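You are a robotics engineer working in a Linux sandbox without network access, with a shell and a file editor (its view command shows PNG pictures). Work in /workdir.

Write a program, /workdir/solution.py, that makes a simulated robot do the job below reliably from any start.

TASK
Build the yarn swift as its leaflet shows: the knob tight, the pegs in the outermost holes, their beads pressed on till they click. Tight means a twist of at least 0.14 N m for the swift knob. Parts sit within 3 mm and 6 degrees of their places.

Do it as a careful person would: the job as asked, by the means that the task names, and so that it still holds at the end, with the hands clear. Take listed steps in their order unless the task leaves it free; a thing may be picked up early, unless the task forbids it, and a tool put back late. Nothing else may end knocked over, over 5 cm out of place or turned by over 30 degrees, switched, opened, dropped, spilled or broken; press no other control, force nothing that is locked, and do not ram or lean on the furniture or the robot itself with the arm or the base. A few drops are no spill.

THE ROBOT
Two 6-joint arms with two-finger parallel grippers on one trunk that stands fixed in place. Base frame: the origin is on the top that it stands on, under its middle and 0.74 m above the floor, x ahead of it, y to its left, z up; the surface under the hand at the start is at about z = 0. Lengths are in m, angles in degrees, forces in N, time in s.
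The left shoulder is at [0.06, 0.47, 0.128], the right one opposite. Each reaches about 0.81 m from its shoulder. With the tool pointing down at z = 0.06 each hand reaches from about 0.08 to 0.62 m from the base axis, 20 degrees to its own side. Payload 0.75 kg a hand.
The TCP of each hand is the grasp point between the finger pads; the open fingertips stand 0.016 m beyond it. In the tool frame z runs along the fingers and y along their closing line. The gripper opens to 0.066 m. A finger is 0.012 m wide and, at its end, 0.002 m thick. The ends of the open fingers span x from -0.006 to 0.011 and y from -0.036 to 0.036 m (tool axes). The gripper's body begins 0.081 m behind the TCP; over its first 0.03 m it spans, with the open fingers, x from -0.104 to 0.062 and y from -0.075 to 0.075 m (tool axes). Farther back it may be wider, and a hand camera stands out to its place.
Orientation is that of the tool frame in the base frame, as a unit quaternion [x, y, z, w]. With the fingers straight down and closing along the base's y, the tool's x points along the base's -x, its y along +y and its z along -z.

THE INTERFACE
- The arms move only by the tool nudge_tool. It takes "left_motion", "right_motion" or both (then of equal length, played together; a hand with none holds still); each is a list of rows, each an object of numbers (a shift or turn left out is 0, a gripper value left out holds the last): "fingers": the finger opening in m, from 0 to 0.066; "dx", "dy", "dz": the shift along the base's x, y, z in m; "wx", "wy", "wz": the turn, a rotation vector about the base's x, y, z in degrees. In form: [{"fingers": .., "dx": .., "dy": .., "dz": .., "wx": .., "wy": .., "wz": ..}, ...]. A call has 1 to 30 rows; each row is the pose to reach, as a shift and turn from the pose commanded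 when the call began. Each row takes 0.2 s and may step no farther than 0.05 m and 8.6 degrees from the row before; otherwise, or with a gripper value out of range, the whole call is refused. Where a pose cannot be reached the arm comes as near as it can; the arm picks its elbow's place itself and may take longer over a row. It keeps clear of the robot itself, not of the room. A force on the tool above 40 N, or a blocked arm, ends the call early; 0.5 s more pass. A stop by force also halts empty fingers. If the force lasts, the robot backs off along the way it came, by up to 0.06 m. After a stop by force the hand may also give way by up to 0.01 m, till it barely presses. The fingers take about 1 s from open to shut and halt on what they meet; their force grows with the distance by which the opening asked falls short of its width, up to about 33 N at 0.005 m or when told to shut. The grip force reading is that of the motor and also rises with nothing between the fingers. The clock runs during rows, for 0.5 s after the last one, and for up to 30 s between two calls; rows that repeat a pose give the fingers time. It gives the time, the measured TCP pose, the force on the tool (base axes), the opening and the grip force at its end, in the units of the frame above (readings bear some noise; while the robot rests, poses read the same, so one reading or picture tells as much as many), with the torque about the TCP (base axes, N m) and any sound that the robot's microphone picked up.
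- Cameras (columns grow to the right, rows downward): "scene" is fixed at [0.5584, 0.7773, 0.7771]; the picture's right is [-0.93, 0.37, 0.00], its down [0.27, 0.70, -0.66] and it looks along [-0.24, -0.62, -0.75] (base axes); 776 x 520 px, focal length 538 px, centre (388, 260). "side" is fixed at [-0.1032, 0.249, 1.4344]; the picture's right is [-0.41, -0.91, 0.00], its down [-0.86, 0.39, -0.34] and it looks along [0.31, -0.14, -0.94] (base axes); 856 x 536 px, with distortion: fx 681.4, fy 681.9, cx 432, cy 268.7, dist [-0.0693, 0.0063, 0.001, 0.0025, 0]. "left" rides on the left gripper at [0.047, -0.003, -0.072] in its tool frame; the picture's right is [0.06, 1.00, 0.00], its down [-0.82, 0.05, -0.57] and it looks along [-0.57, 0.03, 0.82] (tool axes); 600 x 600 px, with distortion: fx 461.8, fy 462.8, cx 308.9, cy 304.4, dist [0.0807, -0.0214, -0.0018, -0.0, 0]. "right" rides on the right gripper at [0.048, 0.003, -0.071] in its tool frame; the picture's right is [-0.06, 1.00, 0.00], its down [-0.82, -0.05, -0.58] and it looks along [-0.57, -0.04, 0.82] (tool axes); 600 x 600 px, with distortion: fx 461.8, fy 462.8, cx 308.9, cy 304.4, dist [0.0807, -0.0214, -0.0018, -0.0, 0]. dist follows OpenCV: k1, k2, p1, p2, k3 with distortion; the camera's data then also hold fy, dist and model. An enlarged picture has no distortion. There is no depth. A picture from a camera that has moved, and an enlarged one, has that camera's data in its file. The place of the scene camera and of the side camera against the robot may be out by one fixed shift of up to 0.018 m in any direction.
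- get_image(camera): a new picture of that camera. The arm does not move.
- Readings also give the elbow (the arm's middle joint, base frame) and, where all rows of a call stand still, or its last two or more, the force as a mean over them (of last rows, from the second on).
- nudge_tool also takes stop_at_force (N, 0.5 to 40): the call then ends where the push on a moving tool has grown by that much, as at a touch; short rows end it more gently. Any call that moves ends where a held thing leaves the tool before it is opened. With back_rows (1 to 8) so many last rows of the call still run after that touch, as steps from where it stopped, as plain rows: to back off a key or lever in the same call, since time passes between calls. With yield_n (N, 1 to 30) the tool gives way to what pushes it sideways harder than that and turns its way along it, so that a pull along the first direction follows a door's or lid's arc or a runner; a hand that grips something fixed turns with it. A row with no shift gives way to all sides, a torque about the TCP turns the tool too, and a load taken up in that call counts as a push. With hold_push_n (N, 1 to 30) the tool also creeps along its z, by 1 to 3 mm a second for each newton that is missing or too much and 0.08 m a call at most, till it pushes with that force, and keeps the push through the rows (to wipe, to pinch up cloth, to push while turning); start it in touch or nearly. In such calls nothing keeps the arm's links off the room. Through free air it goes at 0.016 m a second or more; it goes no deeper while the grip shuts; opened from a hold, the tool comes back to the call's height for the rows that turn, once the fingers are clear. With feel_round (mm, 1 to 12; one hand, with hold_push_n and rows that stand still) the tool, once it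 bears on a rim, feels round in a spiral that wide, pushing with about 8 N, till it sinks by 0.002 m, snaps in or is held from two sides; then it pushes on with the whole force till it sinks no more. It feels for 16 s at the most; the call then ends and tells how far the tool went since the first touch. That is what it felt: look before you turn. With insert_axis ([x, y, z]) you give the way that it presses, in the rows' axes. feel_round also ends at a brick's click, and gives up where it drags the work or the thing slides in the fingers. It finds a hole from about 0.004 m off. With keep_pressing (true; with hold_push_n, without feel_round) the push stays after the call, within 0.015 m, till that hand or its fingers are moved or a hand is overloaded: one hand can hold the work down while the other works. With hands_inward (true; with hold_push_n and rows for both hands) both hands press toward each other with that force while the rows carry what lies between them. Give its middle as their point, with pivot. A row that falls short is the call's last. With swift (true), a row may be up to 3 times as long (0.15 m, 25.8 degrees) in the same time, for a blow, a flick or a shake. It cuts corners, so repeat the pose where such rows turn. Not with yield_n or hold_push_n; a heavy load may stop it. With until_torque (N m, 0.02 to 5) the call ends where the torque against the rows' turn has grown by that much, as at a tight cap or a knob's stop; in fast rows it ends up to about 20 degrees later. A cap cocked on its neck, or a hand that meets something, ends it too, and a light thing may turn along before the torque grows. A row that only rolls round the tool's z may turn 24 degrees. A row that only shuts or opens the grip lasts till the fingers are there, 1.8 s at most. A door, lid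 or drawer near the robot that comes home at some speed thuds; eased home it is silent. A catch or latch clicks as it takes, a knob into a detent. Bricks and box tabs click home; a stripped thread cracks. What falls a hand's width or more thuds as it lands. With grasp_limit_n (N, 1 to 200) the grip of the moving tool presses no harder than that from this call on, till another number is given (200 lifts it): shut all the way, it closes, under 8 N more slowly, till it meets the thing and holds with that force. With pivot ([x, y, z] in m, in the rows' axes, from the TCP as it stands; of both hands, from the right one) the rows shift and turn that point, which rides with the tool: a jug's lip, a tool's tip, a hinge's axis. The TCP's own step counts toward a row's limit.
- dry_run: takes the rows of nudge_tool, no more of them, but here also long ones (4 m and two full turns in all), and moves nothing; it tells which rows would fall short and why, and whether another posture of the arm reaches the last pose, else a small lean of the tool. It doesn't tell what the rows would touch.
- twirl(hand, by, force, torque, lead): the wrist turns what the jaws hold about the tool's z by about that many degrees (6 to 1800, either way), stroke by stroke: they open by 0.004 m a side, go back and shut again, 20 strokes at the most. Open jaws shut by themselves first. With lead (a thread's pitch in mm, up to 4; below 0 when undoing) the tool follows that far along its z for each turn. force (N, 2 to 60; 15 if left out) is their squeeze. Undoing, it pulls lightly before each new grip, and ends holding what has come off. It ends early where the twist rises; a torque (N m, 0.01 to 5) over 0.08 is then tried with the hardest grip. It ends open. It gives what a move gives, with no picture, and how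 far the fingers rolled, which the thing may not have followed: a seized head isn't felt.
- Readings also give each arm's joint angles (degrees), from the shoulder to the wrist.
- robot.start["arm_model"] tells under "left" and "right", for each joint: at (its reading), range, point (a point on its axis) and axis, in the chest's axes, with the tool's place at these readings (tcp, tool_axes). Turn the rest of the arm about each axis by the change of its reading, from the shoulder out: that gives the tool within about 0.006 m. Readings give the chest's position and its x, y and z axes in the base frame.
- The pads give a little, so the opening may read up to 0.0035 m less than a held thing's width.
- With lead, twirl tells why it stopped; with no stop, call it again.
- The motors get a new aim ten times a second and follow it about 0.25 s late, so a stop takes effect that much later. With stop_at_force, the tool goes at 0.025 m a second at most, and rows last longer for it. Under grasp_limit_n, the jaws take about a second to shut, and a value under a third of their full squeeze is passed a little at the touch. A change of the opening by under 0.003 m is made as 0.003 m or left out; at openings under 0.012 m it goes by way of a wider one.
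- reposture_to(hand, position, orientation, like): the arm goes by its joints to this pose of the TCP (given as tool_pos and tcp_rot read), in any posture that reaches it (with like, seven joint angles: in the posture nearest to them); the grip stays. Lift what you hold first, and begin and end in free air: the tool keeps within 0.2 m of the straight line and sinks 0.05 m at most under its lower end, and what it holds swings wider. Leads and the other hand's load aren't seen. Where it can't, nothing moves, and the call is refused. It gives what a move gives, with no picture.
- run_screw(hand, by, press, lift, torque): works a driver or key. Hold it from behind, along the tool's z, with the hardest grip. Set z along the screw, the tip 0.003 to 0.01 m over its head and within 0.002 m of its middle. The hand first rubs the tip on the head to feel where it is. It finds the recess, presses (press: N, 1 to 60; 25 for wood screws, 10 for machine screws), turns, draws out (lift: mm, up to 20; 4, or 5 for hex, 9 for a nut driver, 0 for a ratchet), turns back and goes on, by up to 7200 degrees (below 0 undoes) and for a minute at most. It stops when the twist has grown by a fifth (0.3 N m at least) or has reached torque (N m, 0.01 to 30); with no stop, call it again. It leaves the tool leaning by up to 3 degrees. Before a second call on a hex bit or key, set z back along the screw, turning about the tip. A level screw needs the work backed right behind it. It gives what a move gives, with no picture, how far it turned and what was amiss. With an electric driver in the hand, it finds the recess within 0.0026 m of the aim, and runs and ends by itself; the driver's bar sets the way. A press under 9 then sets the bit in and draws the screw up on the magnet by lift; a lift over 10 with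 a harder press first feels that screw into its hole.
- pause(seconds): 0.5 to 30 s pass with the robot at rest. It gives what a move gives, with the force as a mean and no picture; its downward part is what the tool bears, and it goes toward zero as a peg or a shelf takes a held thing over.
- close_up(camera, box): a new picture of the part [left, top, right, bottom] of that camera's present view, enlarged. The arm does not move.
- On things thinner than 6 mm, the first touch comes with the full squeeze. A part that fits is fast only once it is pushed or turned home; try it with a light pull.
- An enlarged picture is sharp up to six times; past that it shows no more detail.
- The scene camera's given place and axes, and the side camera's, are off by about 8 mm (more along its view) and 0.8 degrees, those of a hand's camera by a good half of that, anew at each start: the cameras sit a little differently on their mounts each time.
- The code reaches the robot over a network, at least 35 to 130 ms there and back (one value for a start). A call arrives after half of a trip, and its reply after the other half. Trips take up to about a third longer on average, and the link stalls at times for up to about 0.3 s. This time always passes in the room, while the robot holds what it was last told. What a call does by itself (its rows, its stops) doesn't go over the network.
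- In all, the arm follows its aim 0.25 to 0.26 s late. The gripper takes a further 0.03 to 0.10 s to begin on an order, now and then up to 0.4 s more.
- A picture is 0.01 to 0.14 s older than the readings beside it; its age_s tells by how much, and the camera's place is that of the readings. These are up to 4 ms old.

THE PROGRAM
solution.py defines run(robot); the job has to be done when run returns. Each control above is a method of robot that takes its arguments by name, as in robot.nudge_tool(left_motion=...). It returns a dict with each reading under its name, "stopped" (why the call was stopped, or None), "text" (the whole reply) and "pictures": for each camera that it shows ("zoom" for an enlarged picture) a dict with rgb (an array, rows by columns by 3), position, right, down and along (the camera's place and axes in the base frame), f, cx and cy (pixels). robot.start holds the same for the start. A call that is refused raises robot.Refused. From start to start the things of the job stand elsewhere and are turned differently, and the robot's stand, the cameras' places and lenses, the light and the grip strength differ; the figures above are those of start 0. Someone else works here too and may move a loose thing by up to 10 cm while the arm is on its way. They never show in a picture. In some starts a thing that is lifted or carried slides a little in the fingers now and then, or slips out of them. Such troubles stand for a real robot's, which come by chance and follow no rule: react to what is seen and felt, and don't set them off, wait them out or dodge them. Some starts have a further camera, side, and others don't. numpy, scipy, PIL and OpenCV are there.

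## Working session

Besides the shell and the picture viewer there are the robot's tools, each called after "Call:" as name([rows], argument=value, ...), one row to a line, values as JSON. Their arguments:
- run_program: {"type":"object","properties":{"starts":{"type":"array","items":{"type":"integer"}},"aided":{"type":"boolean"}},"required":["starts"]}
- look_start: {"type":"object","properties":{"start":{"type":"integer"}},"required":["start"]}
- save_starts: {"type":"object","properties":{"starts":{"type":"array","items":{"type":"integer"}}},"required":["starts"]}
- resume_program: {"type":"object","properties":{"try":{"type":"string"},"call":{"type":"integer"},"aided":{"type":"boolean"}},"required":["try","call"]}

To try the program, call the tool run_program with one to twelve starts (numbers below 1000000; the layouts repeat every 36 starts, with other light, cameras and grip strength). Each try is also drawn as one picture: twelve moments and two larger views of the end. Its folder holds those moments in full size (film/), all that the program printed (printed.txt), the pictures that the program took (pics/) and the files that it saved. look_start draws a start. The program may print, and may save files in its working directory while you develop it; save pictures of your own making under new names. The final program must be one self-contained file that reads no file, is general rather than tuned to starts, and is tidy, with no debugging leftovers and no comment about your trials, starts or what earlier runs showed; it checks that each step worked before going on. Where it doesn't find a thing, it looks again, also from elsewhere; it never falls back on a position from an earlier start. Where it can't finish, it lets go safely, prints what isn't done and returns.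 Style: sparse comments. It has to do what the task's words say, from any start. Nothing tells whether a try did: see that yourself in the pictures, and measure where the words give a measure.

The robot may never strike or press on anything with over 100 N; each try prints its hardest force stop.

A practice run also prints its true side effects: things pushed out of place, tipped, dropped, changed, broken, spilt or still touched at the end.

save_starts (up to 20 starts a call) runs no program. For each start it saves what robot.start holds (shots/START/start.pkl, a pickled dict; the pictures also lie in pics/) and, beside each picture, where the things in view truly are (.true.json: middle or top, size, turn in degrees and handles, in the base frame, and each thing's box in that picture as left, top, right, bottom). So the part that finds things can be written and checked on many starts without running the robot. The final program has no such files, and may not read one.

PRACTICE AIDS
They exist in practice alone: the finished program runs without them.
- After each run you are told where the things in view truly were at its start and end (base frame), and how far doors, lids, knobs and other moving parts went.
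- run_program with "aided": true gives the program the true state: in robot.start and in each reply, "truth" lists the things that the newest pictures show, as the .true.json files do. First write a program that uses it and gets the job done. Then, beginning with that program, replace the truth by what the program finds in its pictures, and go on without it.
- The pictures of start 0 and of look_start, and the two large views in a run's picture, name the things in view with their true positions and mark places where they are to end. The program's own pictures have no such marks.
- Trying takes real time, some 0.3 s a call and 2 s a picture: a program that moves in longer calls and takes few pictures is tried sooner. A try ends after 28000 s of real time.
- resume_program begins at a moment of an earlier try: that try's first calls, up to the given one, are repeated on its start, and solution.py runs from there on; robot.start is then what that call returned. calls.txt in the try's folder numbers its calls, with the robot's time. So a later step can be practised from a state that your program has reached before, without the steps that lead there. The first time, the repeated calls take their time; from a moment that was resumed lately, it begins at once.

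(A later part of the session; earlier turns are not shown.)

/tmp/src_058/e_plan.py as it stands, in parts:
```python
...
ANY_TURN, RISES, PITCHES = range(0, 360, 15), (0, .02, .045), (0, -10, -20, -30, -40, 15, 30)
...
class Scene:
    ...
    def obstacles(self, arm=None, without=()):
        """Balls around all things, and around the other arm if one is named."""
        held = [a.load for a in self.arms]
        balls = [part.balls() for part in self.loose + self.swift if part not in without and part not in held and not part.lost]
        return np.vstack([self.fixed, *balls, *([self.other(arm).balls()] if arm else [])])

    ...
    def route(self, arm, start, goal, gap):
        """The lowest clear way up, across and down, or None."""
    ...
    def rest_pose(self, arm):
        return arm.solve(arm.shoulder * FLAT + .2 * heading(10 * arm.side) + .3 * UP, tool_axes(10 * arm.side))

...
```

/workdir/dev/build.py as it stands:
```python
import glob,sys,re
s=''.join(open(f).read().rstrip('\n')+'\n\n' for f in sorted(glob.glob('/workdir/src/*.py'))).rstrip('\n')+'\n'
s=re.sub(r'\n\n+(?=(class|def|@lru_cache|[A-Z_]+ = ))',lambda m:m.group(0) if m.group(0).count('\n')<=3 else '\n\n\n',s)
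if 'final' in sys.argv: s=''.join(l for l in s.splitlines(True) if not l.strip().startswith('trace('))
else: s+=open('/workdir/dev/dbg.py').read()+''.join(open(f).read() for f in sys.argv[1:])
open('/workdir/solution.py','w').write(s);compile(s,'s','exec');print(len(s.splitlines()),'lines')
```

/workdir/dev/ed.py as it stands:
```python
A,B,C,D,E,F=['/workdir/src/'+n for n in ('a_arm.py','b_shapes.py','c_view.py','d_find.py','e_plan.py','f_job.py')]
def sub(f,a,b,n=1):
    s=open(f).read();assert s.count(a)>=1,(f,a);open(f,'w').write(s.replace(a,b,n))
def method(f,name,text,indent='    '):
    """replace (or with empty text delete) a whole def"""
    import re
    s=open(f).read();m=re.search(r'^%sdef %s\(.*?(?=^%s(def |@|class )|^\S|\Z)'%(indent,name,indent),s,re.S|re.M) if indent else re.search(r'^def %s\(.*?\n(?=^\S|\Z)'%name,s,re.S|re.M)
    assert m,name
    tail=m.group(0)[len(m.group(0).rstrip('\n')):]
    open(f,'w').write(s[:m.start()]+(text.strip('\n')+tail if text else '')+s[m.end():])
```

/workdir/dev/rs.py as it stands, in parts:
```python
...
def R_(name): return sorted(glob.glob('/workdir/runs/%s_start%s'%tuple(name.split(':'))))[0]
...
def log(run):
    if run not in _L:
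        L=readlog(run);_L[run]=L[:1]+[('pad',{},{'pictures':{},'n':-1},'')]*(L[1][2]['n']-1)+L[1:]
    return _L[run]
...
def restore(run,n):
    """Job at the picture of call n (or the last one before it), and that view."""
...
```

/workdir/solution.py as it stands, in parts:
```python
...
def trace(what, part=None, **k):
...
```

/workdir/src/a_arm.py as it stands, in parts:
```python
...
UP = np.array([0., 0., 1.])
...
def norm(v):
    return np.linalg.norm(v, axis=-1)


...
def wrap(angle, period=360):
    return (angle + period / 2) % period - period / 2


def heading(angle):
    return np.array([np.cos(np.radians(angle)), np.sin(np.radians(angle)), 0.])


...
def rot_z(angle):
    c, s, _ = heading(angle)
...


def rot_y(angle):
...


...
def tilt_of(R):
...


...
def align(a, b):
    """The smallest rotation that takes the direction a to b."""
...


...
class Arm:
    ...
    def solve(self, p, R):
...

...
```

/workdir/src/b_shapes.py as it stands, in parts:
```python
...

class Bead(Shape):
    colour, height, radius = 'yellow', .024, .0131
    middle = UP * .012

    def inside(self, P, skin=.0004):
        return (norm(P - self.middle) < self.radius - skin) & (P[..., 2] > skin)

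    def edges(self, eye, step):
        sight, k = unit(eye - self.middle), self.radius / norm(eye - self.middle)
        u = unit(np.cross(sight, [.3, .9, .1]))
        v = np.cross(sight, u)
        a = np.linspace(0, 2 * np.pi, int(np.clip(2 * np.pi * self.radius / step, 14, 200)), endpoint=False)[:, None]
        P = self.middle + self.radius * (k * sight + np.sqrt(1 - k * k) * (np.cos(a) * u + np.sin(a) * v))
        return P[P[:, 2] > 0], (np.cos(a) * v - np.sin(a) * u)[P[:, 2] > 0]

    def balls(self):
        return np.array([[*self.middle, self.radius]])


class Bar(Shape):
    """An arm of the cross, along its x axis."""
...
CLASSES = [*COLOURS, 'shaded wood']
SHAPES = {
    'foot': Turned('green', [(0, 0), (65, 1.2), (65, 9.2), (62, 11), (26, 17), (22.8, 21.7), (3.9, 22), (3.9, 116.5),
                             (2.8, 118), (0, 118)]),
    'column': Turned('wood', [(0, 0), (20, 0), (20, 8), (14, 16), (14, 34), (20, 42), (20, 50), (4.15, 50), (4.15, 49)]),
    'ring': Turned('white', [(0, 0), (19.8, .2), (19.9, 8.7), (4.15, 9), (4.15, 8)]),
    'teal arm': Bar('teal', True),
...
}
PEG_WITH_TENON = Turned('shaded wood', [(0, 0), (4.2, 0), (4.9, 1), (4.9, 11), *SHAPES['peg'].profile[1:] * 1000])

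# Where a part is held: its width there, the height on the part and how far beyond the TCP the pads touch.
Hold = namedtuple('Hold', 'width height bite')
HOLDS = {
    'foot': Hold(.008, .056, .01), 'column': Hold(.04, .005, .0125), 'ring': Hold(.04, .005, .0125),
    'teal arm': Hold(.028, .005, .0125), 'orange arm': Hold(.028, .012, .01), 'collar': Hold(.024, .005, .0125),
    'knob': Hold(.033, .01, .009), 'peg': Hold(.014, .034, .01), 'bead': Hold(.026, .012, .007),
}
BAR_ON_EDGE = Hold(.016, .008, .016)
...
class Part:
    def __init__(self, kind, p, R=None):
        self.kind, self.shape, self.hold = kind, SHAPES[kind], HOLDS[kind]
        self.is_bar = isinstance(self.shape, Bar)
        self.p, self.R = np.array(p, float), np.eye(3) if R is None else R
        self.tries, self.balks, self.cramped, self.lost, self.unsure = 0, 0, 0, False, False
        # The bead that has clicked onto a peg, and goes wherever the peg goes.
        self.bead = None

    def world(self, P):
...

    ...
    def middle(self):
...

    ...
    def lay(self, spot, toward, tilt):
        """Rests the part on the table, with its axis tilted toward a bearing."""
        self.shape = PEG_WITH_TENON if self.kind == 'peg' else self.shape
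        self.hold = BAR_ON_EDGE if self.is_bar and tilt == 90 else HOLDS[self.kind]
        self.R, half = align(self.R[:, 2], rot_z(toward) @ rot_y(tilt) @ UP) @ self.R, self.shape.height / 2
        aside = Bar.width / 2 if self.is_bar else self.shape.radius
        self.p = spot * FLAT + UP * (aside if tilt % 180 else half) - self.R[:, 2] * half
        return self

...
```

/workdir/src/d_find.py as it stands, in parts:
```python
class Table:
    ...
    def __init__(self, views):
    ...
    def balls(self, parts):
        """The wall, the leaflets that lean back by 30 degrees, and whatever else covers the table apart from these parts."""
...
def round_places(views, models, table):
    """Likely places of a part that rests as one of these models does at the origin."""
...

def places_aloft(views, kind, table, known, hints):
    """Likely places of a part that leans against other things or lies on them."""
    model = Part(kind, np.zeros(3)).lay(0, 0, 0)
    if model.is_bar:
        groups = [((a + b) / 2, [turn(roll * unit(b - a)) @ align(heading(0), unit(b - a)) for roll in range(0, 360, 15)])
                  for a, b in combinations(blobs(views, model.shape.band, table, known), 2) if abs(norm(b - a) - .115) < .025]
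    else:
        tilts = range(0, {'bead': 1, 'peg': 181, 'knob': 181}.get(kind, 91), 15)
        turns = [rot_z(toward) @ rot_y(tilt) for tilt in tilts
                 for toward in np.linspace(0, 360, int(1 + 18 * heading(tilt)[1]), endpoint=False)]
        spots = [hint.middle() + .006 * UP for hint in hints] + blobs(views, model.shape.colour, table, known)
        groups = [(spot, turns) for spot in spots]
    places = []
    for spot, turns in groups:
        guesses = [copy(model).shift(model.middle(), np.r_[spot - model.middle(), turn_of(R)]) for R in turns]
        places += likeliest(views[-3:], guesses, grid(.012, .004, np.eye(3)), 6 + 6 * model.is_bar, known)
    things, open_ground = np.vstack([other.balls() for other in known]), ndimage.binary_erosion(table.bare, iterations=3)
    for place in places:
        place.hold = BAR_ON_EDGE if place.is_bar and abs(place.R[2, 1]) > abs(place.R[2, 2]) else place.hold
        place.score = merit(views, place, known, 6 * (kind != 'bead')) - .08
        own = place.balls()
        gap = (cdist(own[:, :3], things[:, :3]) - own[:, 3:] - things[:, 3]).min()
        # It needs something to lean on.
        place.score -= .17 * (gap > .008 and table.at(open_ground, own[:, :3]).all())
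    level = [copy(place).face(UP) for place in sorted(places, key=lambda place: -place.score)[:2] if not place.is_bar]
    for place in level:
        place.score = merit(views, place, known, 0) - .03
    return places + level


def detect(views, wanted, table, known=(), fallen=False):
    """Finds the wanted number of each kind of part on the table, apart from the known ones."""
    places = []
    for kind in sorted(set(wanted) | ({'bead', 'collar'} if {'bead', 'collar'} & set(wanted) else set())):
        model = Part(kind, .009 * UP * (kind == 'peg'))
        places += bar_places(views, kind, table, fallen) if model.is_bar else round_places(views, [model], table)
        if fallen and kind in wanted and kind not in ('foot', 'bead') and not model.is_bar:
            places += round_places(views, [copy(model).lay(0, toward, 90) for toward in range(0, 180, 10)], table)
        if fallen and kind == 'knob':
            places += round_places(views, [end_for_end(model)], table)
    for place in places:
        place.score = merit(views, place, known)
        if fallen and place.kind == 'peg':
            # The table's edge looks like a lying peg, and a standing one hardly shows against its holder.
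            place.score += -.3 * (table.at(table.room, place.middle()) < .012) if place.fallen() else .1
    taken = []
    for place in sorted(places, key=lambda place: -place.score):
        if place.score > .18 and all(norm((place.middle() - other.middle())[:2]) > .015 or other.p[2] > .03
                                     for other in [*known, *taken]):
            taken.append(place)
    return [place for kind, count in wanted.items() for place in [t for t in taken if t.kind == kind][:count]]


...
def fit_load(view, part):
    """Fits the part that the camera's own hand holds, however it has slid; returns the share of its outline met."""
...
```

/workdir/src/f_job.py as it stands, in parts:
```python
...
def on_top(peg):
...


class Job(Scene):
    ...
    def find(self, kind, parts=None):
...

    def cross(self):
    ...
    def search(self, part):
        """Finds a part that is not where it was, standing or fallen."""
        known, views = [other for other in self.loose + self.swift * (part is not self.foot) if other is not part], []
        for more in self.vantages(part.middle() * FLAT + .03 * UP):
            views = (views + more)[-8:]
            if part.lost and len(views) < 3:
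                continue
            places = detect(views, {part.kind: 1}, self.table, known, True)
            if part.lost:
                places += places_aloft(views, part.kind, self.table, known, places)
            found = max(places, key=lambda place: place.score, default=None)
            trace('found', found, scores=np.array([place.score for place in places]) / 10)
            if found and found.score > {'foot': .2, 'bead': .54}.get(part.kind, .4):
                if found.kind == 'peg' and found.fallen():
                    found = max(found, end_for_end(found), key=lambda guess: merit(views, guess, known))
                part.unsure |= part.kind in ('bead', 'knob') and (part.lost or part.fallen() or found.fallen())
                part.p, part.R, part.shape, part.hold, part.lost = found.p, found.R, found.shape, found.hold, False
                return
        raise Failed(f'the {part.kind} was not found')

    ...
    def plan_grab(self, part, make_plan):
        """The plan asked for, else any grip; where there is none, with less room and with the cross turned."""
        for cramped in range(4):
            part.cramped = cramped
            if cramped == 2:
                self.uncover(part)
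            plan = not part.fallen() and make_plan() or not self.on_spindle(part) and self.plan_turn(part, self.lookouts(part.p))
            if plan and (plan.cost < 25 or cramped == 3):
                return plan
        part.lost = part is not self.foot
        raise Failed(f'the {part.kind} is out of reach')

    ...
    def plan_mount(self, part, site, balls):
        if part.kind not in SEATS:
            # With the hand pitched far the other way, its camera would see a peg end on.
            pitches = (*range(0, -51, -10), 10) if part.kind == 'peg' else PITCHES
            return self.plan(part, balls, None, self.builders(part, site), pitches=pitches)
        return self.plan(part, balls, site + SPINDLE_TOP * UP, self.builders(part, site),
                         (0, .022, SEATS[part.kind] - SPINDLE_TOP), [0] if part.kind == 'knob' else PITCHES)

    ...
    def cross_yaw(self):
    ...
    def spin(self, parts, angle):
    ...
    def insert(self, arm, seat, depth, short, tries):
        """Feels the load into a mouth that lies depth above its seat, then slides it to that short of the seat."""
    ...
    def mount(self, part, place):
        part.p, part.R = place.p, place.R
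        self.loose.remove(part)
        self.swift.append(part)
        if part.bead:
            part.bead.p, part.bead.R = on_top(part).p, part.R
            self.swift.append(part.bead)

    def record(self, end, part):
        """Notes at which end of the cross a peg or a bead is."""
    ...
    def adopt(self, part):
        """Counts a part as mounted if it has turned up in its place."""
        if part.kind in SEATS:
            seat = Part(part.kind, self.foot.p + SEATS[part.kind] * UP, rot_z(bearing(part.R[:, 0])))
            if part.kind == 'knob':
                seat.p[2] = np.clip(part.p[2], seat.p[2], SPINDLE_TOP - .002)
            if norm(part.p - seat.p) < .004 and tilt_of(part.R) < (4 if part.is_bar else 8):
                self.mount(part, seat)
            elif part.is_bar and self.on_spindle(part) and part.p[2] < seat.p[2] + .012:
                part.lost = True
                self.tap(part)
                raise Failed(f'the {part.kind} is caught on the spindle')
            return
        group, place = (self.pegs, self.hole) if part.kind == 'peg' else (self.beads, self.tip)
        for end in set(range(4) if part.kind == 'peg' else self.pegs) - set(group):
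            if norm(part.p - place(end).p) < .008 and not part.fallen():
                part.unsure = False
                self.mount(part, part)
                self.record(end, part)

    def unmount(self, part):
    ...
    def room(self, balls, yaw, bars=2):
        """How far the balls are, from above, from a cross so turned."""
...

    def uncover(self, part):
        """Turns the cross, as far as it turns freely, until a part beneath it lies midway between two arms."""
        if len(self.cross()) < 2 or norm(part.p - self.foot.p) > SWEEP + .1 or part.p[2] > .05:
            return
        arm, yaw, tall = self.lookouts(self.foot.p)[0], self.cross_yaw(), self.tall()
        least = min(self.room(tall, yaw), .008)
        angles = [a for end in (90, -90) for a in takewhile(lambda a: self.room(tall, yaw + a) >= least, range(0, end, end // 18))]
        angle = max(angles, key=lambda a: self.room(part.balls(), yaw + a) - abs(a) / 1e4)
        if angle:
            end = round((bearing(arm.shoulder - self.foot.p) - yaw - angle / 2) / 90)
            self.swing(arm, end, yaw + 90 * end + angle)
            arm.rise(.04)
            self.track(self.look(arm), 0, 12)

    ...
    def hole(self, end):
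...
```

```bash
cd /workdir; cp -r src /tmp/src_062; cat dev/rs.py; sed -n 30,59p src/d_find.py; grep -h " over peg\| load peg" runs/062_start137/trace.txt | awk '$1>720' | cut -c1-170 | head -8
python3 - <<'EOF'
import sys; sys.path.insert(0,'dev')
from ed import *
sub(B,'''class Bead(Shape):''','''class Beaded(Turned):
    """A peg with its bead clicked on."""

    def paint(self, P):
        return np.where(P[:, 2] > self.height - Bead.height, CLASSES.index(Bead.colour), super().paint(P))


class Bead(Shape):''')
sub(B,'''*SHAPES['peg'].profile[1:] * 1000])
''','''*SHAPES['peg'].profile[1:] * 1000])
BEADED_PEG = Beaded('shaded wood', [*PEG_WITH_TENON.profile[:8] * 1000,
                                    *[13.1 * heading(a)[:2] + (0, 93) for a in np.linspace(-57.7, 66.4, 9)], (0, 105)])
''')
sub(B,'''    def __init__(self, kind, p, R=None):
        self.kind, self.shape, self.hold = kind, SHAPES[kind], HOLDS[kind]''','''    def __init__(self, kind, p, R=None, bead=None):
        self.kind, self.shape, self.hold = kind, BEADED_PEG if bead else SHAPES[kind], HOLDS[kind]''')
sub(B,'''        self.bead = None
''','''        self.bead = bead
''')
sub(B,'''        self.shape = PEG_WITH_TENON if self.kind == 'peg' else self.shape
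        self.hold = BAR_ON_EDGE if self.is_bar and tilt == 90 else HOLDS[self.kind]
        self.R, half = align(self.R[:, 2], rot_z(toward) @ rot_y(tilt) @ UP) @ self.R, self.shape.height / 2
        aside = Bar.width / 2 if self.is_bar else self.shape.radius
''','''        self.shape = PEG_WITH_TENON if self.kind == 'peg' and not self.bead else self.shape
        self.hold = BAR_ON_EDGE if self.is_bar and tilt == 90 else HOLDS[self.kind]
        aside = Bar.width / 2 if self.is_bar else self.shape.radius
        if self.bead and tilt == 90:
            aside, tilt = .0105, 86.3
        self.R, half = align(self.R[:, 2], rot_z(toward) @ rot_y(tilt) @ UP) @ self.R, self.shape.height / 2
''')
sub(D,'''def places_aloft(views, kind, table, known, hints):''','''def places_aloft(views, kind, table, known, hints, bead=None):''')
sub(D,'''    model = Part(kind, np.zeros(3)).lay(0, 0, 0)''','''    model = Part(kind, np.zeros(3), bead=bead).lay(0, 0, 0)''')
sub(D,'''def detect(views, wanted, table, known=(), fallen=False):''','''def detect(views, wanted, table, known=(), fallen=False, bead=None):''')
sub(D,'''        model = Part(kind, .009 * UP * (kind == 'peg'))''','''        model = Part(kind, .009 * UP * (kind == 'peg' and not bead), bead=bead)''')
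sub(D,'''            places += round_places(views, [copy(model).lay(0, toward, 90) for toward in range(0, 180, 10)], table)''','''            places += round_places(views, [copy(model).lay(0, toward, 90) for toward in range(0, 360 if bead else 180, 10)], table)''')
sub(F,'''detect(views, {part.kind: 1}, self.table, known, True)''','''detect(views, {part.kind: 1}, self.table, known, True, part.bead)''')
sub(F,'''places_aloft(views, part.kind, self.table, known, places)''','''places_aloft(views, part.kind, self.table, known, places, part.bead)''')
sub(F,'''        if part.bead:
            part.bead.p, part.bead.R = on_top(part).p, part.R''','''        if part.bead:
            part.shape = SHAPES['peg']
            part.bead.p, part.bead.R = on_top(part).p, part.R''')
sub(F,'''        part.lost = True

    def tall''','''        part.shape, part.lost = BEADED_PEG if part.bead else part.shape, True

    def tall''')
sub(F,'''            if cramped == 2:
                self.uncover(part)''','''            if cramped == 2 or not cramped and self.cross() and self.room(part.balls(), self.cross_yaw()) < .03:
                self.uncover(part)''')
EOF
python3 dev/build.py
```

```text
from off import *
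import off
off.trace=lambda *a,**k:None
def R_(name): return sorted(glob.glob('/workdir/runs/%s_start%s'%tuple(name.split(':'))))[0]
_L={}
def log(run):
    if run not in _L:
        L=readlog(run);_L[run]=L[:1]+[('pad',{},{'pictures':{},'n':-1},'')]*(L[1][2]['n']-1)+L[1:]
    return _L[run]
def setstate(J,st):
    P=[Part(*p) for p in st['parts']];J.swift,J.loose=P[:st['nswift']],P[st['nswift']:];J.foot=P[0] if P else None
    J.pegs={k:P[i] for k,i in st['pegs'].items()};J.beads={k:P[i] for k,i in st['beads'].items()}
    for a in J.arms:
        a.errors,a.command,l,a.offset,a.load_axes,a.table_colour,a.mount=st['arms'][a.name];a.load=None if l is None else P[l]
        if st['helper']==a.name:J.helper=a
def restore(run,n):
    """Job at the picture of call n (or the last one before it), and that view."""
    L=log(run)
    class Rb: start=L[0][2]
    J=Job(Rb);e=[l for l in L[1:n+1] if l[2]['pictures']][-1];d=e[2]
    J.link.readings=[l[2] for l in L[:d['n']+1] if 'left_tool_pos' in l[2]][-1];setstate(J,d['state'])
    if os.path.exists(run+'/end.pkl'):
        t,J.fixed,_=pickle.load(open(run+'/end.pkl','rb'));J.table=Table.__new__(Table);J.table.__dict__=t
    J.link.call=lambda name,**k:{'pictures':{k['camera']:picture(d)}}
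    v=J.look([a for a in J.arms if a.name==e[1]['camera']][0]);v.truth=d.get('truth');v.n=d['n'];return J,v
if __name__=='__main__':
    ims=[];lab=[];size=450;raw=False
    for a in sys.argv[1:]:
        if ':' in a: run=R_(a)
        elif a=='raw': raw=True
        elif a[0]=='s': size=int(a[1:])
        else:
            J,v=restore(run,int(a));ims.append(v.rgb[:,:,::-1] if raw else draw(v,J.swift+J.loose));lab.append('%s %d %s'%(run[-11:],v.n,v.arm.name))
    mosaic(ims,'/workdir/view/m.png',min(len(ims),1800//size),size,size,lab)
    def balls(self, parts):
        """The wall, the leaflets that lean back by 30 degrees, and whatever else covers the table apart from these parts."""
        far = self.cells[self.top > 0][:, 0].max()
        wall = [(far + .052, y, z, .06) for y in np.arange(-.7, .71, .05) for z in np.arange(.02, .45, .05)]
        depth, cells = ndimage.maximum_filter1d(self.depth, 5)[::2, ::4], self.cells[::2, ::4]
        slope = (depth > 0) & (depth < .165) & (cells[..., 0] < far - .02)
        leaflets = np.c_[cells[slope][:, :2] + [.006, 0], depth[slope] * np.sqrt(3), np.full(slope.sum(), .01)]
        covered = (self.top > 0) & ~self.bare & (self.depth == 0)
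        for part in parts:
            half = part.R[:, 0] * (part.shape.radius - .014) * part.is_bar
            reach = .028 if part.is_bar else part.shape.radius + .014
            covered &= (segment_distance(self.cells, part.p - half, part.p + half) > reach) | (part.kind == 'peg')
        covered = cv2.erode(np.uint8(covered), np.ones((3, 3)))
        cells = self.cells[::2, ::2][cv2.dilate(covered, np.ones((2, 2)))[::2, ::2] > 0]
        return np.vstack([wall, leaflets, np.c_[cells + .013 * UP, np.full(len(cells), .007)]])


def merit(views, part, others=(), lean=None):
    """Fits a part, on the table unless a lean is allowed; tells from 0 to 1 how well its edges and colours agree."""
    views = [view for view in views if len(view.outline(part, others)[0]) >= 8]
    if not views:
        return 0
    if lean is None:
        swing = 3 * (part.is_bar or part.fallen() and part.kind != 'bead')
        edges = fit(views, [part], [.004, .004, 0, 0, 0, swing], others, part.middle(), reaches=(6, 4, 3, 2)[not swing:])
    else:
        edges = fit(views, [part], [.005] * 3 + [lean] * 3, others, part.middle(), reaches=(12, 9, 6, 4, 3, 2))
    colours = sorted(view.match(part, np.zeros((1, 3)), others)[0] for view in views)
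    return edges * max(np.mean(colours[len(colours) // 2:]), 0)

1157 2746s over peg [210.7,176.8,-0.7] l g36.0 F[-0.4,0.6,2.5] cost3.7 pitch20 miss=[0.7,-0.7,0.3]
1159 2747s load peg [211.2,177.3,-0.4] err[-0.9,-0.1,-0.9] tilt1/0.6 l g13.0 F[-1.6,3.4,1.9] off[12.0,-0.5,41.3] met=0.64 moved=[-0.4,0.3,-0.2]
1162 2752s load peg [244.5,435.9,260.8] err[-1.9,1.1,-0.3] tilt19/19.4 l g13.0 F[-0.6,-1.9,-4.8] off[11.7,0.2,41.0] met=0.64 moved=[-0.0,-0.2,-0.3]
1178 2770s load peg [242.8,161.2,123.3] err[-1.3,0.3,-0.2] tilt0/0.2 l g13.0 F[0.9,-0.5,4.0] off[11.8,-0.0,40.7] met=0.58 moved=[0.2,0.4,-0.0]
1186 2780s load peg [244.5,161.2,83.7] err[-0.5,-0.0,0.2] tilt2/1.6 l g13.0 F[1.6,-5.0,5.4] off[11.8,0.4,40.7] met=0.56 moved=[0.0,-0.2,0.0]
2567 lines
```

```bash
cd /workdir/dev; cat > b1.py <<'EOF'
from rs import *
import time, multiprocessing as mp
np.set_printoptions(precision=1, suppress=True)
def beaded(J,p):
    p.bead=Part('bead',[0,0,0]); p.shape=BEADED_PEG
def err(v,part):
    c=part.world(UP*.0445); T=[t for t in v.truth if t['name']=='swift peg']; t=min(T,key=lambda t:norm(t['centre']-c))
    return '%s tilt %d/%.0f'%((c-t['centre'])*1000,t['tilt'],tilt_of(part.R))
def load(a):
    s,n=a; J,v=restore(R_('062:%d'%s),n); p=v.arm.load
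    if p is None or p.kind!='peg': return '%s none'%(a,)
    beaded(J,p); b=err(v,p); m=fit_load(v,p)
    return '%s load before %s after %s met %.2f'%(a,b,err(v,p),m)
def search(a):
    s,n=a; run=R_('062:%d'%s); L=log(run); ns=[l[2]['n'] for l in L[1:n+1] if l[2]['pictures'] and 'search' in l[2]['stack']][-3:]
    vs=[restore(run,k)[1] for k in ns]; J,v=restore(run,n); part=[p for p in J.loose if p.kind=='peg'][-1]; beaded(J,part)
    known=[o for o in J.loose+J.swift if o is not part]; t=time.time()
    pl=detect(vs,{'peg':1},J.table,known,True,part.bead); t1=time.time()-t
    al=places_aloft(vs,'peg',J.table,known,pl,part.bead)
    f=max(pl+al,key=lambda p:p.score,default=None)
    if f is None: return '%s nothing'%(a,)
    v.truth=sum([w.truth or [] for w in vs],[])
    return '%s search %s det %s best %.2f aloft %s  %.0f/%.0fs'%(a,err(v,f),['%.2f'%p.score for p in pl],f.score,np.sort([p.score for p in al])[::-1][:3]*100,t1,time.time()-t)
def do(j):
    try: return j[0](j[1])
    except Exception as e:
        import traceback; return '%s %s'%(j[1],traceback.format_exc()[-300:])
jobs=[(search,a) for a in [(133,734),(133,813),(133,869),(134,783),(135,713),(135,750),(135,783),(137,1018),(137,1113)]]+[(load,a) for a in [(133,743),(133,752),(133,770),(133,820),(133,823),(135,826),(135,829),(135,840),(135,843),(135,874),(137,1159),(137,1162),(137,1186)]]
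with mp.Pool(min(8,os.cpu_count())) as P:
    for r in P.imap(do,jobs): print(r,flush=True)
EOF
nproc; OMP_NUM_THREADS=1 timeout 200 python3 b1.py
```

```text
2
(133, 734) search [ 9.4 -1.7 -0. ] tilt 87/86 det ['0.73'] best 0.73 aloft [52.3 51.9 51.9]  15/27s
(133, 813) search [10.7 -3.9 -0. ] tilt 87/86 det ['0.80'] best 0.80 aloft [78.6 78.1 77.7]  4/12s
(133, 869) search [ 9.4 -2.3 -0. ] tilt 87/86 det ['0.66'] best 0.66 aloft [57.3 55.7 54.8]  15/26s
(134, 783) search [ 1.9 -0.9 -0. ] tilt 87/86 det ['0.65'] best 0.65 aloft [45.  45.  44.6]  15/34s
(135, 713) search [-1.2  4.2 -0.5] tilt 0/0 det ['0.73'] best 0.73 aloft [61.5 61.1 39.5]  11/30s
(135, 750) search [-1.1  4.1 -0.5] tilt 0/0 det ['1.02'] best 1.02 aloft [94.4 92.2 89.4]  2/6s
(135, 783) search [-1.1  2.2  2.1] tilt 86/90 det [] best 0.34 aloft [34.5 30.8 29.2]  12/27s
(137, 1018) search [-1.7  0.7 -1.6] tilt 0/0 det ['0.91'] best 0.91 aloft [91.  90.4 86.1]  14/32s
(137, 1113) search [-1.7  1.1 -1.7] tilt 0/0 det ['0.87'] best 0.90 aloft [89.9 89.9 85.9]  14/33s
(133, 743) load before [ 8.1 -7.5 -2. ] tilt 87/90 after [10.1 -5.4  4.2] tilt 87/90 met 0.38
(133, 752) load before [11.8 -4.4 -4.9] tilt 37/40 after [13.7 -4.1  1.7] tilt 37/40 met 0.36
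(133, 770) load before [14.8 -1.  -5.8] tilt 4/2 after [12.  -3.2 -0.4] tilt 4/8 met 0.53
(133, 820) load before [10.8 -5.7 -2. ] tilt 86/90 after [13.5 -4.7  0.7] tilt 86/86 met 0.82
(133, 823) load before [19.8 -3.1 -9.7] tilt 46/26 after [11.6 -1.7 -0.1] tilt 46/46 met 0.75
(135, 826) load before [-1.6  3.4 -2. ] tilt 86/90 after [-1.9  5.3  0.2] tilt 86/86 met 0.96
(135, 829) load before [-1.6  5.  -0.3] tilt 90/90 after [-1.3  5.2 -0.5] tilt 90/90 met 0.92
(135, 840) load before [-1.7  2.5 -2. ] tilt 86/90 after [-0.3  4.3 -0.1] tilt 86/86 met 0.82
(135, 843) load before [ 3.5  5.2 -1.1] tilt 49/25 after [-1.   5.9  1.1] tilt 49/49 met 0.84
(135, 874) load before [-3.7  5.1  1. ] tilt 27/2 after [-7.   4.1  7.2] tilt 27/21 met 0.38
(137, 1159) load before [-1.3 -0.2 -1.2] tilt 1/0 after [-0.7 -0.2 -1.7] tilt 1/1 met 0.76
(137, 1162) load before [-1.9  1.3 -0.6] tilt 19/19 after [-2.1  1.1 -1.1] tilt 19/19 met 0.76
(137, 1186) load before [-0.4  0.1  0.2] tilt 2/1 after [-0.3 -0.2 -0.6] tilt 2/2 met 0.66
```

```bash
cd /workdir; python3 - <<'EOF'
import sys; sys.path.insert(0,'dev')
from ed import *
sub(F,'''            if cramped == 2 or not cramped and self.cross() and self.room(part.balls(), self.cross_yaw()) < .03:''','''            if cramped == 2 or not cramped and self.covered(part):''')
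sub(F,'''    def uncover(self, part):''','''    def covered(self, part):
        """Whether a part lies beneath an arm of the cross, which a rising hand would lift."""
        balls = part.balls()
        return len(self.cross()) > 1 and balls[:, 2].max() < .05 and self.room(balls, self.cross_yaw()) < .012

    def uncover(self, part):''')
sub(F,'''            pitches = (*range(0, -51, -10), 10) if part.kind == 'peg' else PITCHES
''','''            pitches = (*range(0, -51, -10), 10) if part.kind == 'peg' else PITCHES
            # The fingers have to pass a bead that is on it already.
            pitches = [pitch for pitch in pitches if pitch <= -20 or not part.bead]
''')
EOF
python3 dev/build.py; cd dev; cat > b2.py <<'EOF'
from rs import *
np.set_printoptions(precision=3, suppress=True)
J,v=restore(R_('062:134'),734); b=min(J.find('bead'),key=lambda p:norm(p.p-[.228,.187,0])); print('covered',J.covered(b),[J.covered(p) for p in J.loose])
J.swing=lambda arm,end,to:(print('swing',arm.name,end,to,J.cross_yaw()),J.spin(J.cross(),wrap(to-J.cross_yaw()-90*end)))
for a in J.arms: a.rise=lambda *k:None
J.track=lambda *k:1; J.look=lambda *k:None
pl=J.plan_grab(b,lambda:J.plan_mount(b,J.foot.p,J.obstacles(without=[b]))); print('plan',pl.cost,pl.arm.name,180-tilt_of(pl.R),J.covered(b))
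a=pl.arm; print('route',J.route(a,a.solve(pl.p+.03*UP,pl.R),J.rest_pose(a),.025) is not None)
for s,n,p,tw in (133,734,[.173,.179,0],None),(134,783,[.266,-.087,0],66):
    J,v=restore(R_('062:%d'%s),n); peg=J.find('peg')[-1]; peg.bead=Part('bead',[0,0,0]); peg.shape=BEADED_PEG; peg.lost=False
    peg.lay(np.array(p),tw or 130,90); print(s,'covered',J.covered(peg),peg.middle(),tilt_of(peg.R))
    J.swing=lambda arm,end,to:(print('swing',arm.name,end,to,J.cross_yaw()),J.spin(J.cross(),wrap(to-J.cross_yaw()-90*end)))
    for a in J.arms: a.rise=lambda *k:None
    J.track=lambda *k:1; J.look=lambda *k:None
    try:
        pl=J.plan_grab(peg,lambda:J.plan_mount(peg,J.foot.p,J.obstacles(without=[peg]))); print('plan',pl.cost,pl.arm.name,180-tilt_of(pl.R),peg.cramped)
    except Failed as e: print('Failed',e)
    peg.lay(np.array([.3,.33,0]),0,0); pl=J.plan_mount(peg,J.foot.p,J.obstacles(without=[peg])); print('standing',pl and (pl.cost,180-tilt_of(pl.R)))
    e=(set(range(4))-set(J.pegs)).pop(); J.mount(peg,J.hole(e)); J.record(e,peg); print(peg.shape is SHAPES['peg'],peg.bead.p); J.unmount(peg); print(peg.shape is BEADED_PEG,len(J.pegs),len(J.beads))
EOF
timeout 150 python3 b2.py; cd ..; for s in 132 136 137; do awk '/SPOILT/{k++} k==2' runs/062_start$s/trace.txt | grep -o "lean=[0-9.]*" | tr '\n' ' '; echo; done
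```

```text
2574 lines
covered True [True]
swing left 1 135.03398695661497 0.03398695661494926
plan 0.5821439329109483 left 0.0 False
route True
133 covered True [0.173 0.179 0.011] 86.3000000005941
swing left 3 55.68057092985828 -179.31942907014172
plan 7.47626773712533 left 40.0 0
standing (np.float64(1.9105766391622692), np.float64(19.99999999999997))
True [0.308 0.143 0.166]
True 3 3
134 covered True [ 0.266 -0.087  0.011] 86.29999999996387
swing left 1 80.93452574531152 0.9345257453115178
Failed the peg is out of reach
standing (np.float64(1.9487235455693117), np.float64(19.99999999999997))
True [ 0.2   -0.124  0.168]
True 3 2
lean=1.09 lean=1.00 lean=0.76 lean=0.95 
lean=1.86 lean=0.69 lean=1.56 lean=1.12 
lean=9.22 lean=0.74 lean=0.90 lean=0.95 lean=0.81 lean=1.03 
```

```bash
cd /workdir; python3 dev/build.py final; python3 dev/lint.py; grep -c "trace(\|truth\|pickle\|open(" solution.py; cp solution.py /tmp/final_063.py; rm -rf /tmp/src_063; cp -r src /tmp/src_063
```

```text
2463 lines
undefined set()
longest 138 lines 2463
start  ['start = link.readings', 'start = self.cross_yaw() + 90 * end', 'arm.follow([[arm.joints(), *[arm.solve(*self.straddle(a)) for a in start + np.linspace(0, angle, 20)']
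0
```

Call:
run_program(starts=[138,139,140,141,142,143])

```text
start 138: the program ran to its end; ended at 1008 s after 716 calls; force stops 0; side effects: none; picture: runs/063_start138/film.png
truly, at the start (base frame, m): swift foot middle [0.236, 0.088, 0.059], turned 8.0 degrees; turned column middle [0.151, -0.058, 0.025], turned -163.0 degrees; bearing ring middle [0.208, -0.329, 0.005], turned -163.0 degrees; brass collar middle [0.444, -0.305, 0.005], turned -8.0 degrees; teal swift arm middle [0.388, 0.258, 0.008], turned -3.0 degrees; orange swift arm middle [0.431, 0.344, 0.008], turned -10.0 degrees; swift peg middle [0.451, 0.003, 0.054], turned -103.0 degrees; swift peg middle [0.44, -0.046, 0.054], turned -103.0 degrees; swift peg middle [0.428, -0.095, 0.054], turned -103.0 degrees; swift peg middle [0.417, -0.144, 0.054], turned -103.0 degrees; swift knob middle [0.217, -0.215, 0.01], turned 144.0 degrees; peg bead middle [0.259, -0.138, 0.012], turned -75.0 degrees; peg bead middle [0.35, -0.067, 0.012], turned -115.0 degrees; peg bead middle [0.353, 0.184, 0.012], turned -118.0 degrees; peg bead middle [0.22, -0.046, 0.012], turned -118.0 degrees; peg holder middle [0.434, -0.071, 0.01], turned -103.0 degrees
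truly, at the end (base frame, m): swift foot middle [0.247, 0.016, 0.059], turned -12.0 degrees; turned column middle [0.247, 0.016, 0.047], turned -170.0 degrees; bearing ring middle [0.247, 0.016, 0.077], turned 156.0 degrees; brass collar middle [0.247, 0.016, 0.102], turned -158.0 degrees; teal swift arm middle [0.247, 0.016, 0.089], turned 1.0 degrees; orange swift arm middle [0.247, 0.016, 0.089], turned 91.0 degrees; swift peg middle [0.097, 0.013, 0.131], turned 106.0 degrees; swift peg middle [0.244, 0.166, 0.131], turned 46.0 degrees; swift peg middle [0.25, -0.134, 0.131], turned -135.0 degrees; swift peg middle [0.398, 0.019, 0.131], turned -16.0 degrees; swift knob middle [0.247, 0.016, 0.117], turned -77.0 degrees; peg bead middle [0.398, 0.019, 0.179], turned 93.0 degrees; peg bead middle [0.25, -0.134, 0.179], turned 148.0 degrees; peg bead middle [0.097, 0.013, 0.179], turned -50.0 degrees; peg bead middle [0.244, 0.166, 0.179], turned 87.0 degrees; yellow round brick middle [0.216, 0.603, 0.012], turned -86.0 degrees
The swift is built.

start 139: the program ran to its end; ended at 1016 s after 723 calls; force stops 0; side effects: none; picture: runs/063_start139/film.png
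truly, at the start (base frame, m): swift foot middle [0.286, 0.039, 0.059], turned -91.0 degrees; turned column middle [0.114, 0.004, 0.025], turned -54.0 degrees; bearing ring middle [0.233, -0.119, 0.005], turned -51.0 degrees; brass collar middle [0.212, -0.325, 0.005], turned 81.0 degrees; teal swift arm middle [0.33, 0.202, 0.008], turned 163.0 degrees; orange swift arm middle [0.419, 0.345, 0.008], turned -6.0 degrees; swift peg middle [0.438, -0.079, 0.054], turned -93.0 degrees; swift peg middle [0.435, -0.128, 0.054], turned -93.0 degrees; swift peg middle [0.432, -0.178, 0.054], turned -93.0 degrees; swift peg middle [0.429, -0.228, 0.054], turned -93.0 degrees; swift knob middle [0.256, -0.245, 0.01], turned 121.0 degrees; peg bead middle [0.361, -0.142, 0.012], turned 88.0 degrees; peg bead middle [0.341, -0.069, 0.012], turned 46.0 degrees; peg bead middle [0.071, -0.241, 0.012], turned 56.0 degrees; peg bead middle [0.312, -0.17, 0.012], turned 2.0 degrees; peg holder middle [0.434, -0.153, 0.01], turned -93.0 degrees
truly, at the end (base frame, m): swift foot middle [0.245, -0.001, 0.059], turned -106.0 degrees; turned column middle [0.245, -0.001, 0.047], turned -107.0 degrees; bearing ring middle [0.245, 0.0, 0.077], turned -139.0 degrees; brass collar middle [0.245, -0.001, 0.102], turned -120.0 degrees; teal swift arm middle [0.245, -0.001, 0.089], turned -90.0 degrees; orange swift arm middle [0.245, -0.001, 0.089], turned 0.0 degrees; swift peg middle [0.246, 0.149, 0.131], turned 47.0 degrees; swift peg middle [0.096, 0.001, 0.131], turned 136.0 degrees; swift peg middle [0.244, -0.151, 0.131], turned -137.0 degrees; swift peg middle [0.395, -0.002, 0.131], turned 46.0 degrees; swift knob middle [0.245, -0.001, 0.117], turned -47.0 degrees; peg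 bead middle [0.244, -0.151, 0.179], turned 124.0 degrees; peg bead middle [0.395, -0.002, 0.179], turned -176.0 degrees; peg bead middle [0.096, 0.001, 0.179], turned -137.0 degrees; peg bead middle [0.246, 0.149, 0.179], turned 145.0 degrees; yellow round brick middle [0.216, 0.603, 0.012], turned -86.0 degrees
The swift is built.

start 140: the program ran to its end; ended at 1002 s after 686 calls; force stops 0; side effects: none; picture: runs/063_start140/film.png
truly, at the start (base frame, m): swift foot middle [0.322, 0.075, 0.059], turned 147.0 degrees; turned column middle [0.122, 0.094, 0.025], turned -128.0 degrees; bearing ring middle [0.165, -0.082, 0.005], turned -143.0 degrees; brass collar middle [0.184, 0.152, 0.005], turned -93.0 degrees; teal swift arm middle [0.428, 0.253, 0.008], turned 11.0 degrees; orange swift arm middle [0.412, 0.364, 0.008], turned 12.0 degrees; swift peg middle [0.365, -0.073, 0.054], turned -81.0 degrees; swift peg middle [0.373, -0.123, 0.054], turned -81.0 degrees; swift peg middle [0.381, -0.172, 0.054], turned -81.0 degrees; swift peg middle [0.389, -0.221, 0.054], turned -81.0 degrees; swift knob middle [0.019, -0.106, 0.01], turned -56.0 degrees; peg bead middle [0.241, -0.153, 0.012], turned 81.0 degrees; peg bead middle [0.407, -0.322, 0.012], turned -106.0 degrees; peg bead middle [0.208, -0.222, 0.012], turned -137.0 degrees; peg bead middle [0.107, -0.242, 0.012], turned 128.0 degrees; peg holder middle [0.377, -0.147, 0.01], turned -81.0 degrees
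truly, at the end (base frame, m): swift foot middle [0.244, 0.025, 0.059], turned 129.0 degrees; turned column middle [0.244, 0.025, 0.047], turned -166.0 degrees; bearing ring middle [0.244, 0.025, 0.077], turned 141.0 degrees; brass collar middle [0.244, 0.025, 0.102], turned 148.0 degrees; teal swift arm middle [0.244, 0.025, 0.089], turned 179.0 degrees; orange swift arm middle [0.244, 0.025, 0.089], turned 89.0 degrees; swift peg middle [0.245, 0.175, 0.131], turned 60.0 degrees; swift peg middle [0.094, 0.027, 0.131], turned 135.0 degrees; swift peg middle [0.243, -0.125, 0.131], turned -134.0 degrees; swift peg middle [0.394, 0.024, 0.131], turned 3.0 degrees; swift knob middle [0.244, 0.025, 0.117], turned -162.0 degrees; peg bead middle [0.394, 0.024, 0.179], turned -177.0 degrees; peg bead middle [0.243, -0.125, 0.179], turned -53.0 degrees; peg bead middle [0.245, 0.175, 0.179], turned 77.0 degrees; peg bead middle [0.094, 0.027, 0.179], turned 19.0 degrees; white two-by-two brick middle [0.366, 0.555, 0.012], turned 87.0 degrees
The swift is built.

start 141: the program ran to its end; ended at 1067 s after 712 calls; force stops 0; side effects: none; picture: runs/063_start141/film.png
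truly, at the start (base frame, m): swift foot middle [0.425, 0.075, 0.059], turned -86.0 degrees; turned column middle [0.206, 0.105, 0.025], turned -90.0 degrees; bearing ring middle [0.303, -0.159, 0.005], turned -107.0 degrees; brass collar middle [0.222, -0.071, 0.005], turned 83.0 degrees; teal swift arm middle [0.322, 0.222, 0.008], turned -3.0 degrees; orange swift arm middle [0.296, 0.341, 0.008], turned 170.0 degrees; swift peg middle [0.41, -0.125, 0.054], turned -90.0 degrees; swift peg middle [0.41, -0.175, 0.054], turned -90.0 degrees; swift peg middle [0.41, -0.225, 0.054], turned -90.0 degrees; swift peg middle [0.41, -0.275, 0.054], turned -90.0 degrees; swift knob middle [0.071, -0.099, 0.01], turned -127.0 degrees; peg bead middle [0.268, -0.054, 0.012], turned -19.0 degrees; peg bead middle [0.194, 0.006, 0.012], turned -84.0 degrees; peg bead middle [0.276, 0.047, 0.012], turned 27.0 degrees; peg bead middle [0.471, -0.184, 0.012], turned -103.0 degrees; peg holder middle [0.41, -0.2, 0.01], turned -90.0 degrees
truly, at the end (base frame, m): swift foot middle [0.272, 0.004, 0.059], turned -50.0 degrees; turned column middle [0.272, 0.005, 0.047], turned -63.0 degrees; bearing ring middle [0.272, 0.005, 0.077], turned -104.0 degrees; brass collar middle [0.272, 0.005, 0.102], turned -77.0 degrees; teal swift arm middle [0.272, 0.005, 0.089], turned -180.0 degrees; orange swift arm middle [0.272, 0.005, 0.089], turned -89.0 degrees; swift peg middle [0.271, 0.154, 0.131], turned 45.0 degrees; swift peg middle [0.122, 0.004, 0.131], turned 144.0 degrees; swift peg middle [0.274, -0.145, 0.131], turned -127.0 degrees; swift peg middle [0.422, 0.006, 0.131], turned 10.0 degrees; swift knob middle [0.272, 0.004, 0.117], turned 8.0 degrees; peg bead middle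 [0.422, 0.006, 0.179], turned 110.0 degrees; peg bead middle [0.122, 0.004, 0.179], turned -19.0 degrees; peg bead middle [0.271, 0.154, 0.179], turned 49.0 degrees; peg bead middle [0.274, -0.145, 0.179], turned 127.0 degrees; yellow round brick middle [0.216, 0.553, 0.012], turned -86.0 degrees
The swift is built.

start 142: the program ran to its end; ended at 1044 s after 716 calls; force stops 0; side effects: none; picture: runs/063_start142/film.png
truly, at the start (base frame, m): swift foot middle [0.25, 0.039, 0.059], turned 1.0 degrees; turned column middle [0.072, -0.247, 0.025], turned 155.0 degrees; bearing ring middle [0.329, -0.365, 0.005], turned 2.0 degrees; brass collar middle [0.166, -0.367, 0.005], turned -66.0 degrees; teal swift arm middle [0.394, 0.454, 0.008], turned -170.0 degrees; orange swift arm middle [0.19, 0.246, 0.008], turned -173.0 degrees; swift peg middle [0.347, -0.096, 0.054], turned -68.0 degrees; swift peg middle [0.366, -0.142, 0.054], turned -68.0 degrees; swift peg middle [0.384, -0.188, 0.054], turned -68.0 degrees; swift peg middle [0.403, -0.235, 0.054], turned -68.0 degrees; swift knob middle [0.213, -0.098, 0.01], turned 55.0 degrees; peg bead middle [0.424, 0.039, 0.012], turned -4.0 degrees; peg bead middle [0.096, -0.118, 0.012], turned -28.0 degrees; peg bead middle [0.046, -0.181, 0.012], turned 77.0 degrees; peg bead middle [0.223, -0.186, 0.012], turned 134.0 degrees; white two-by-two brick middle [0.416, 0.555, 0.012], turned 87.0 degrees
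truly, at the end (base frame, m): swift foot middle [0.237, 0.01, 0.059], turned 21.0 degrees; turned column middle [0.237, 0.011, 0.047], turned 144.0 degrees; bearing ring middle [0.237, 0.011, 0.077], turned -9.0 degrees; brass collar middle [0.237, 0.011, 0.102], turned 177.0 degrees; teal swift arm middle [0.237, 0.011, 0.089], turned 90.0 degrees; orange swift arm middle [0.237, 0.011, 0.089], turned 0.0 degrees; swift peg middle [0.087, 0.01, 0.131], turned 156.0 degrees; swift peg middle [0.238, -0.139, 0.131], turned -133.0 degrees; swift peg middle [0.387, 0.011, 0.13], turned -41.0 degrees; swift peg middle [0.237, 0.161, 0.131], turned 112.0 degrees; swift knob middle [0.237, 0.01, 0.117], turned 172.0 degrees; peg bead middle [0.387, 0.011, 0.179], turned -89.0 degrees; peg bead middle [0.087, 0.01, 0.179], turned -142.0 degrees; peg bead middle [0.238, -0.139, 0.179], turned 40.0 degrees; peg bead middle [0.237, 0.161, 0.179], turned -80.0 degrees; yellow round brick middle [0.216, 0.603, 0.012], turned -86.0 degrees
The swift is built.

start 143: the program ran to its end; ended at 1104 s after 718 calls; force stops 0; side effects: none; picture: runs/063_start143/film.png
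truly, at the start (base frame, m): swift foot middle [0.291, 0.068, 0.059], turned 104.0 degrees; turned column middle [0.258, 0.227, 0.025], turned 73.0 degrees; bearing ring middle [0.322, -0.255, 0.005], turned -8.0 degrees; brass collar middle [0.253, -0.229, 0.005], turned 98.0 degrees; teal swift arm middle [0.432, 0.417, 0.008], turned -175.0 degrees; orange swift arm middle [0.43, 0.18, 0.008], turned 89.0 degrees; swift peg middle [0.419, -0.056, 0.054], turned -93.0 degrees; swift peg middle [0.416, -0.106, 0.054], turned -93.0 degrees; swift peg middle [0.413, -0.156, 0.054], turned -93.0 degrees; swift peg middle [0.41, -0.206, 0.054], turned -93.0 degrees; swift knob middle [0.127, -0.172, 0.01], turned -73.0 degrees; peg bead middle [0.121, -0.064, 0.012], turned 2.0 degrees; peg bead middle [0.418, -0.32, 0.012], turned 107.0 degrees; peg bead middle [0.334, -0.136, 0.012], turned -24.0 degrees; peg bead middle [0.485, -0.097, 0.012], turned 25.0 degrees; peg holder middle [0.415, -0.131, 0.01], turned -93.0 degrees
truly, at the end (base frame, m): swift foot middle [0.244, 0.01, 0.059], turned 87.0 degrees; turned column middle [0.244, 0.01, 0.047], turned 41.0 degrees; bearing ring middle [0.244, 0.011, 0.077], turned -43.0 degrees; brass collar middle [0.244, 0.01, 0.102], turned -62.0 degrees; teal swift arm middle [0.244, 0.011, 0.089], turned -89.0 degrees; orange swift arm middle [0.244, 0.011, 0.089], turned -179.0 degrees; swift peg middle [0.242, 0.161, 0.131], turned 46.0 degrees; swift peg middle [0.094, 0.009, 0.131], turned 136.0 degrees; swift peg middle [0.246, -0.139, 0.131], turned -133.0 degrees; swift peg middle [0.394, 0.013, 0.131], turned 110.0 degrees; swift knob middle [0.244, 0.01, 0.117], turned 88.0 degrees; peg bead middle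 [0.394, 0.013, 0.179], turned 41.0 degrees; peg bead middle [0.094, 0.009, 0.179], turned 57.0 degrees; peg bead middle [0.242, 0.161, 0.179], turned -180.0 degrees; peg bead middle [0.246, -0.139, 0.179], turned -89.0 degrees; yellow round brick middle [0.216, 0.603, 0.012], turned -86.0 degrees
The swift is built.
```

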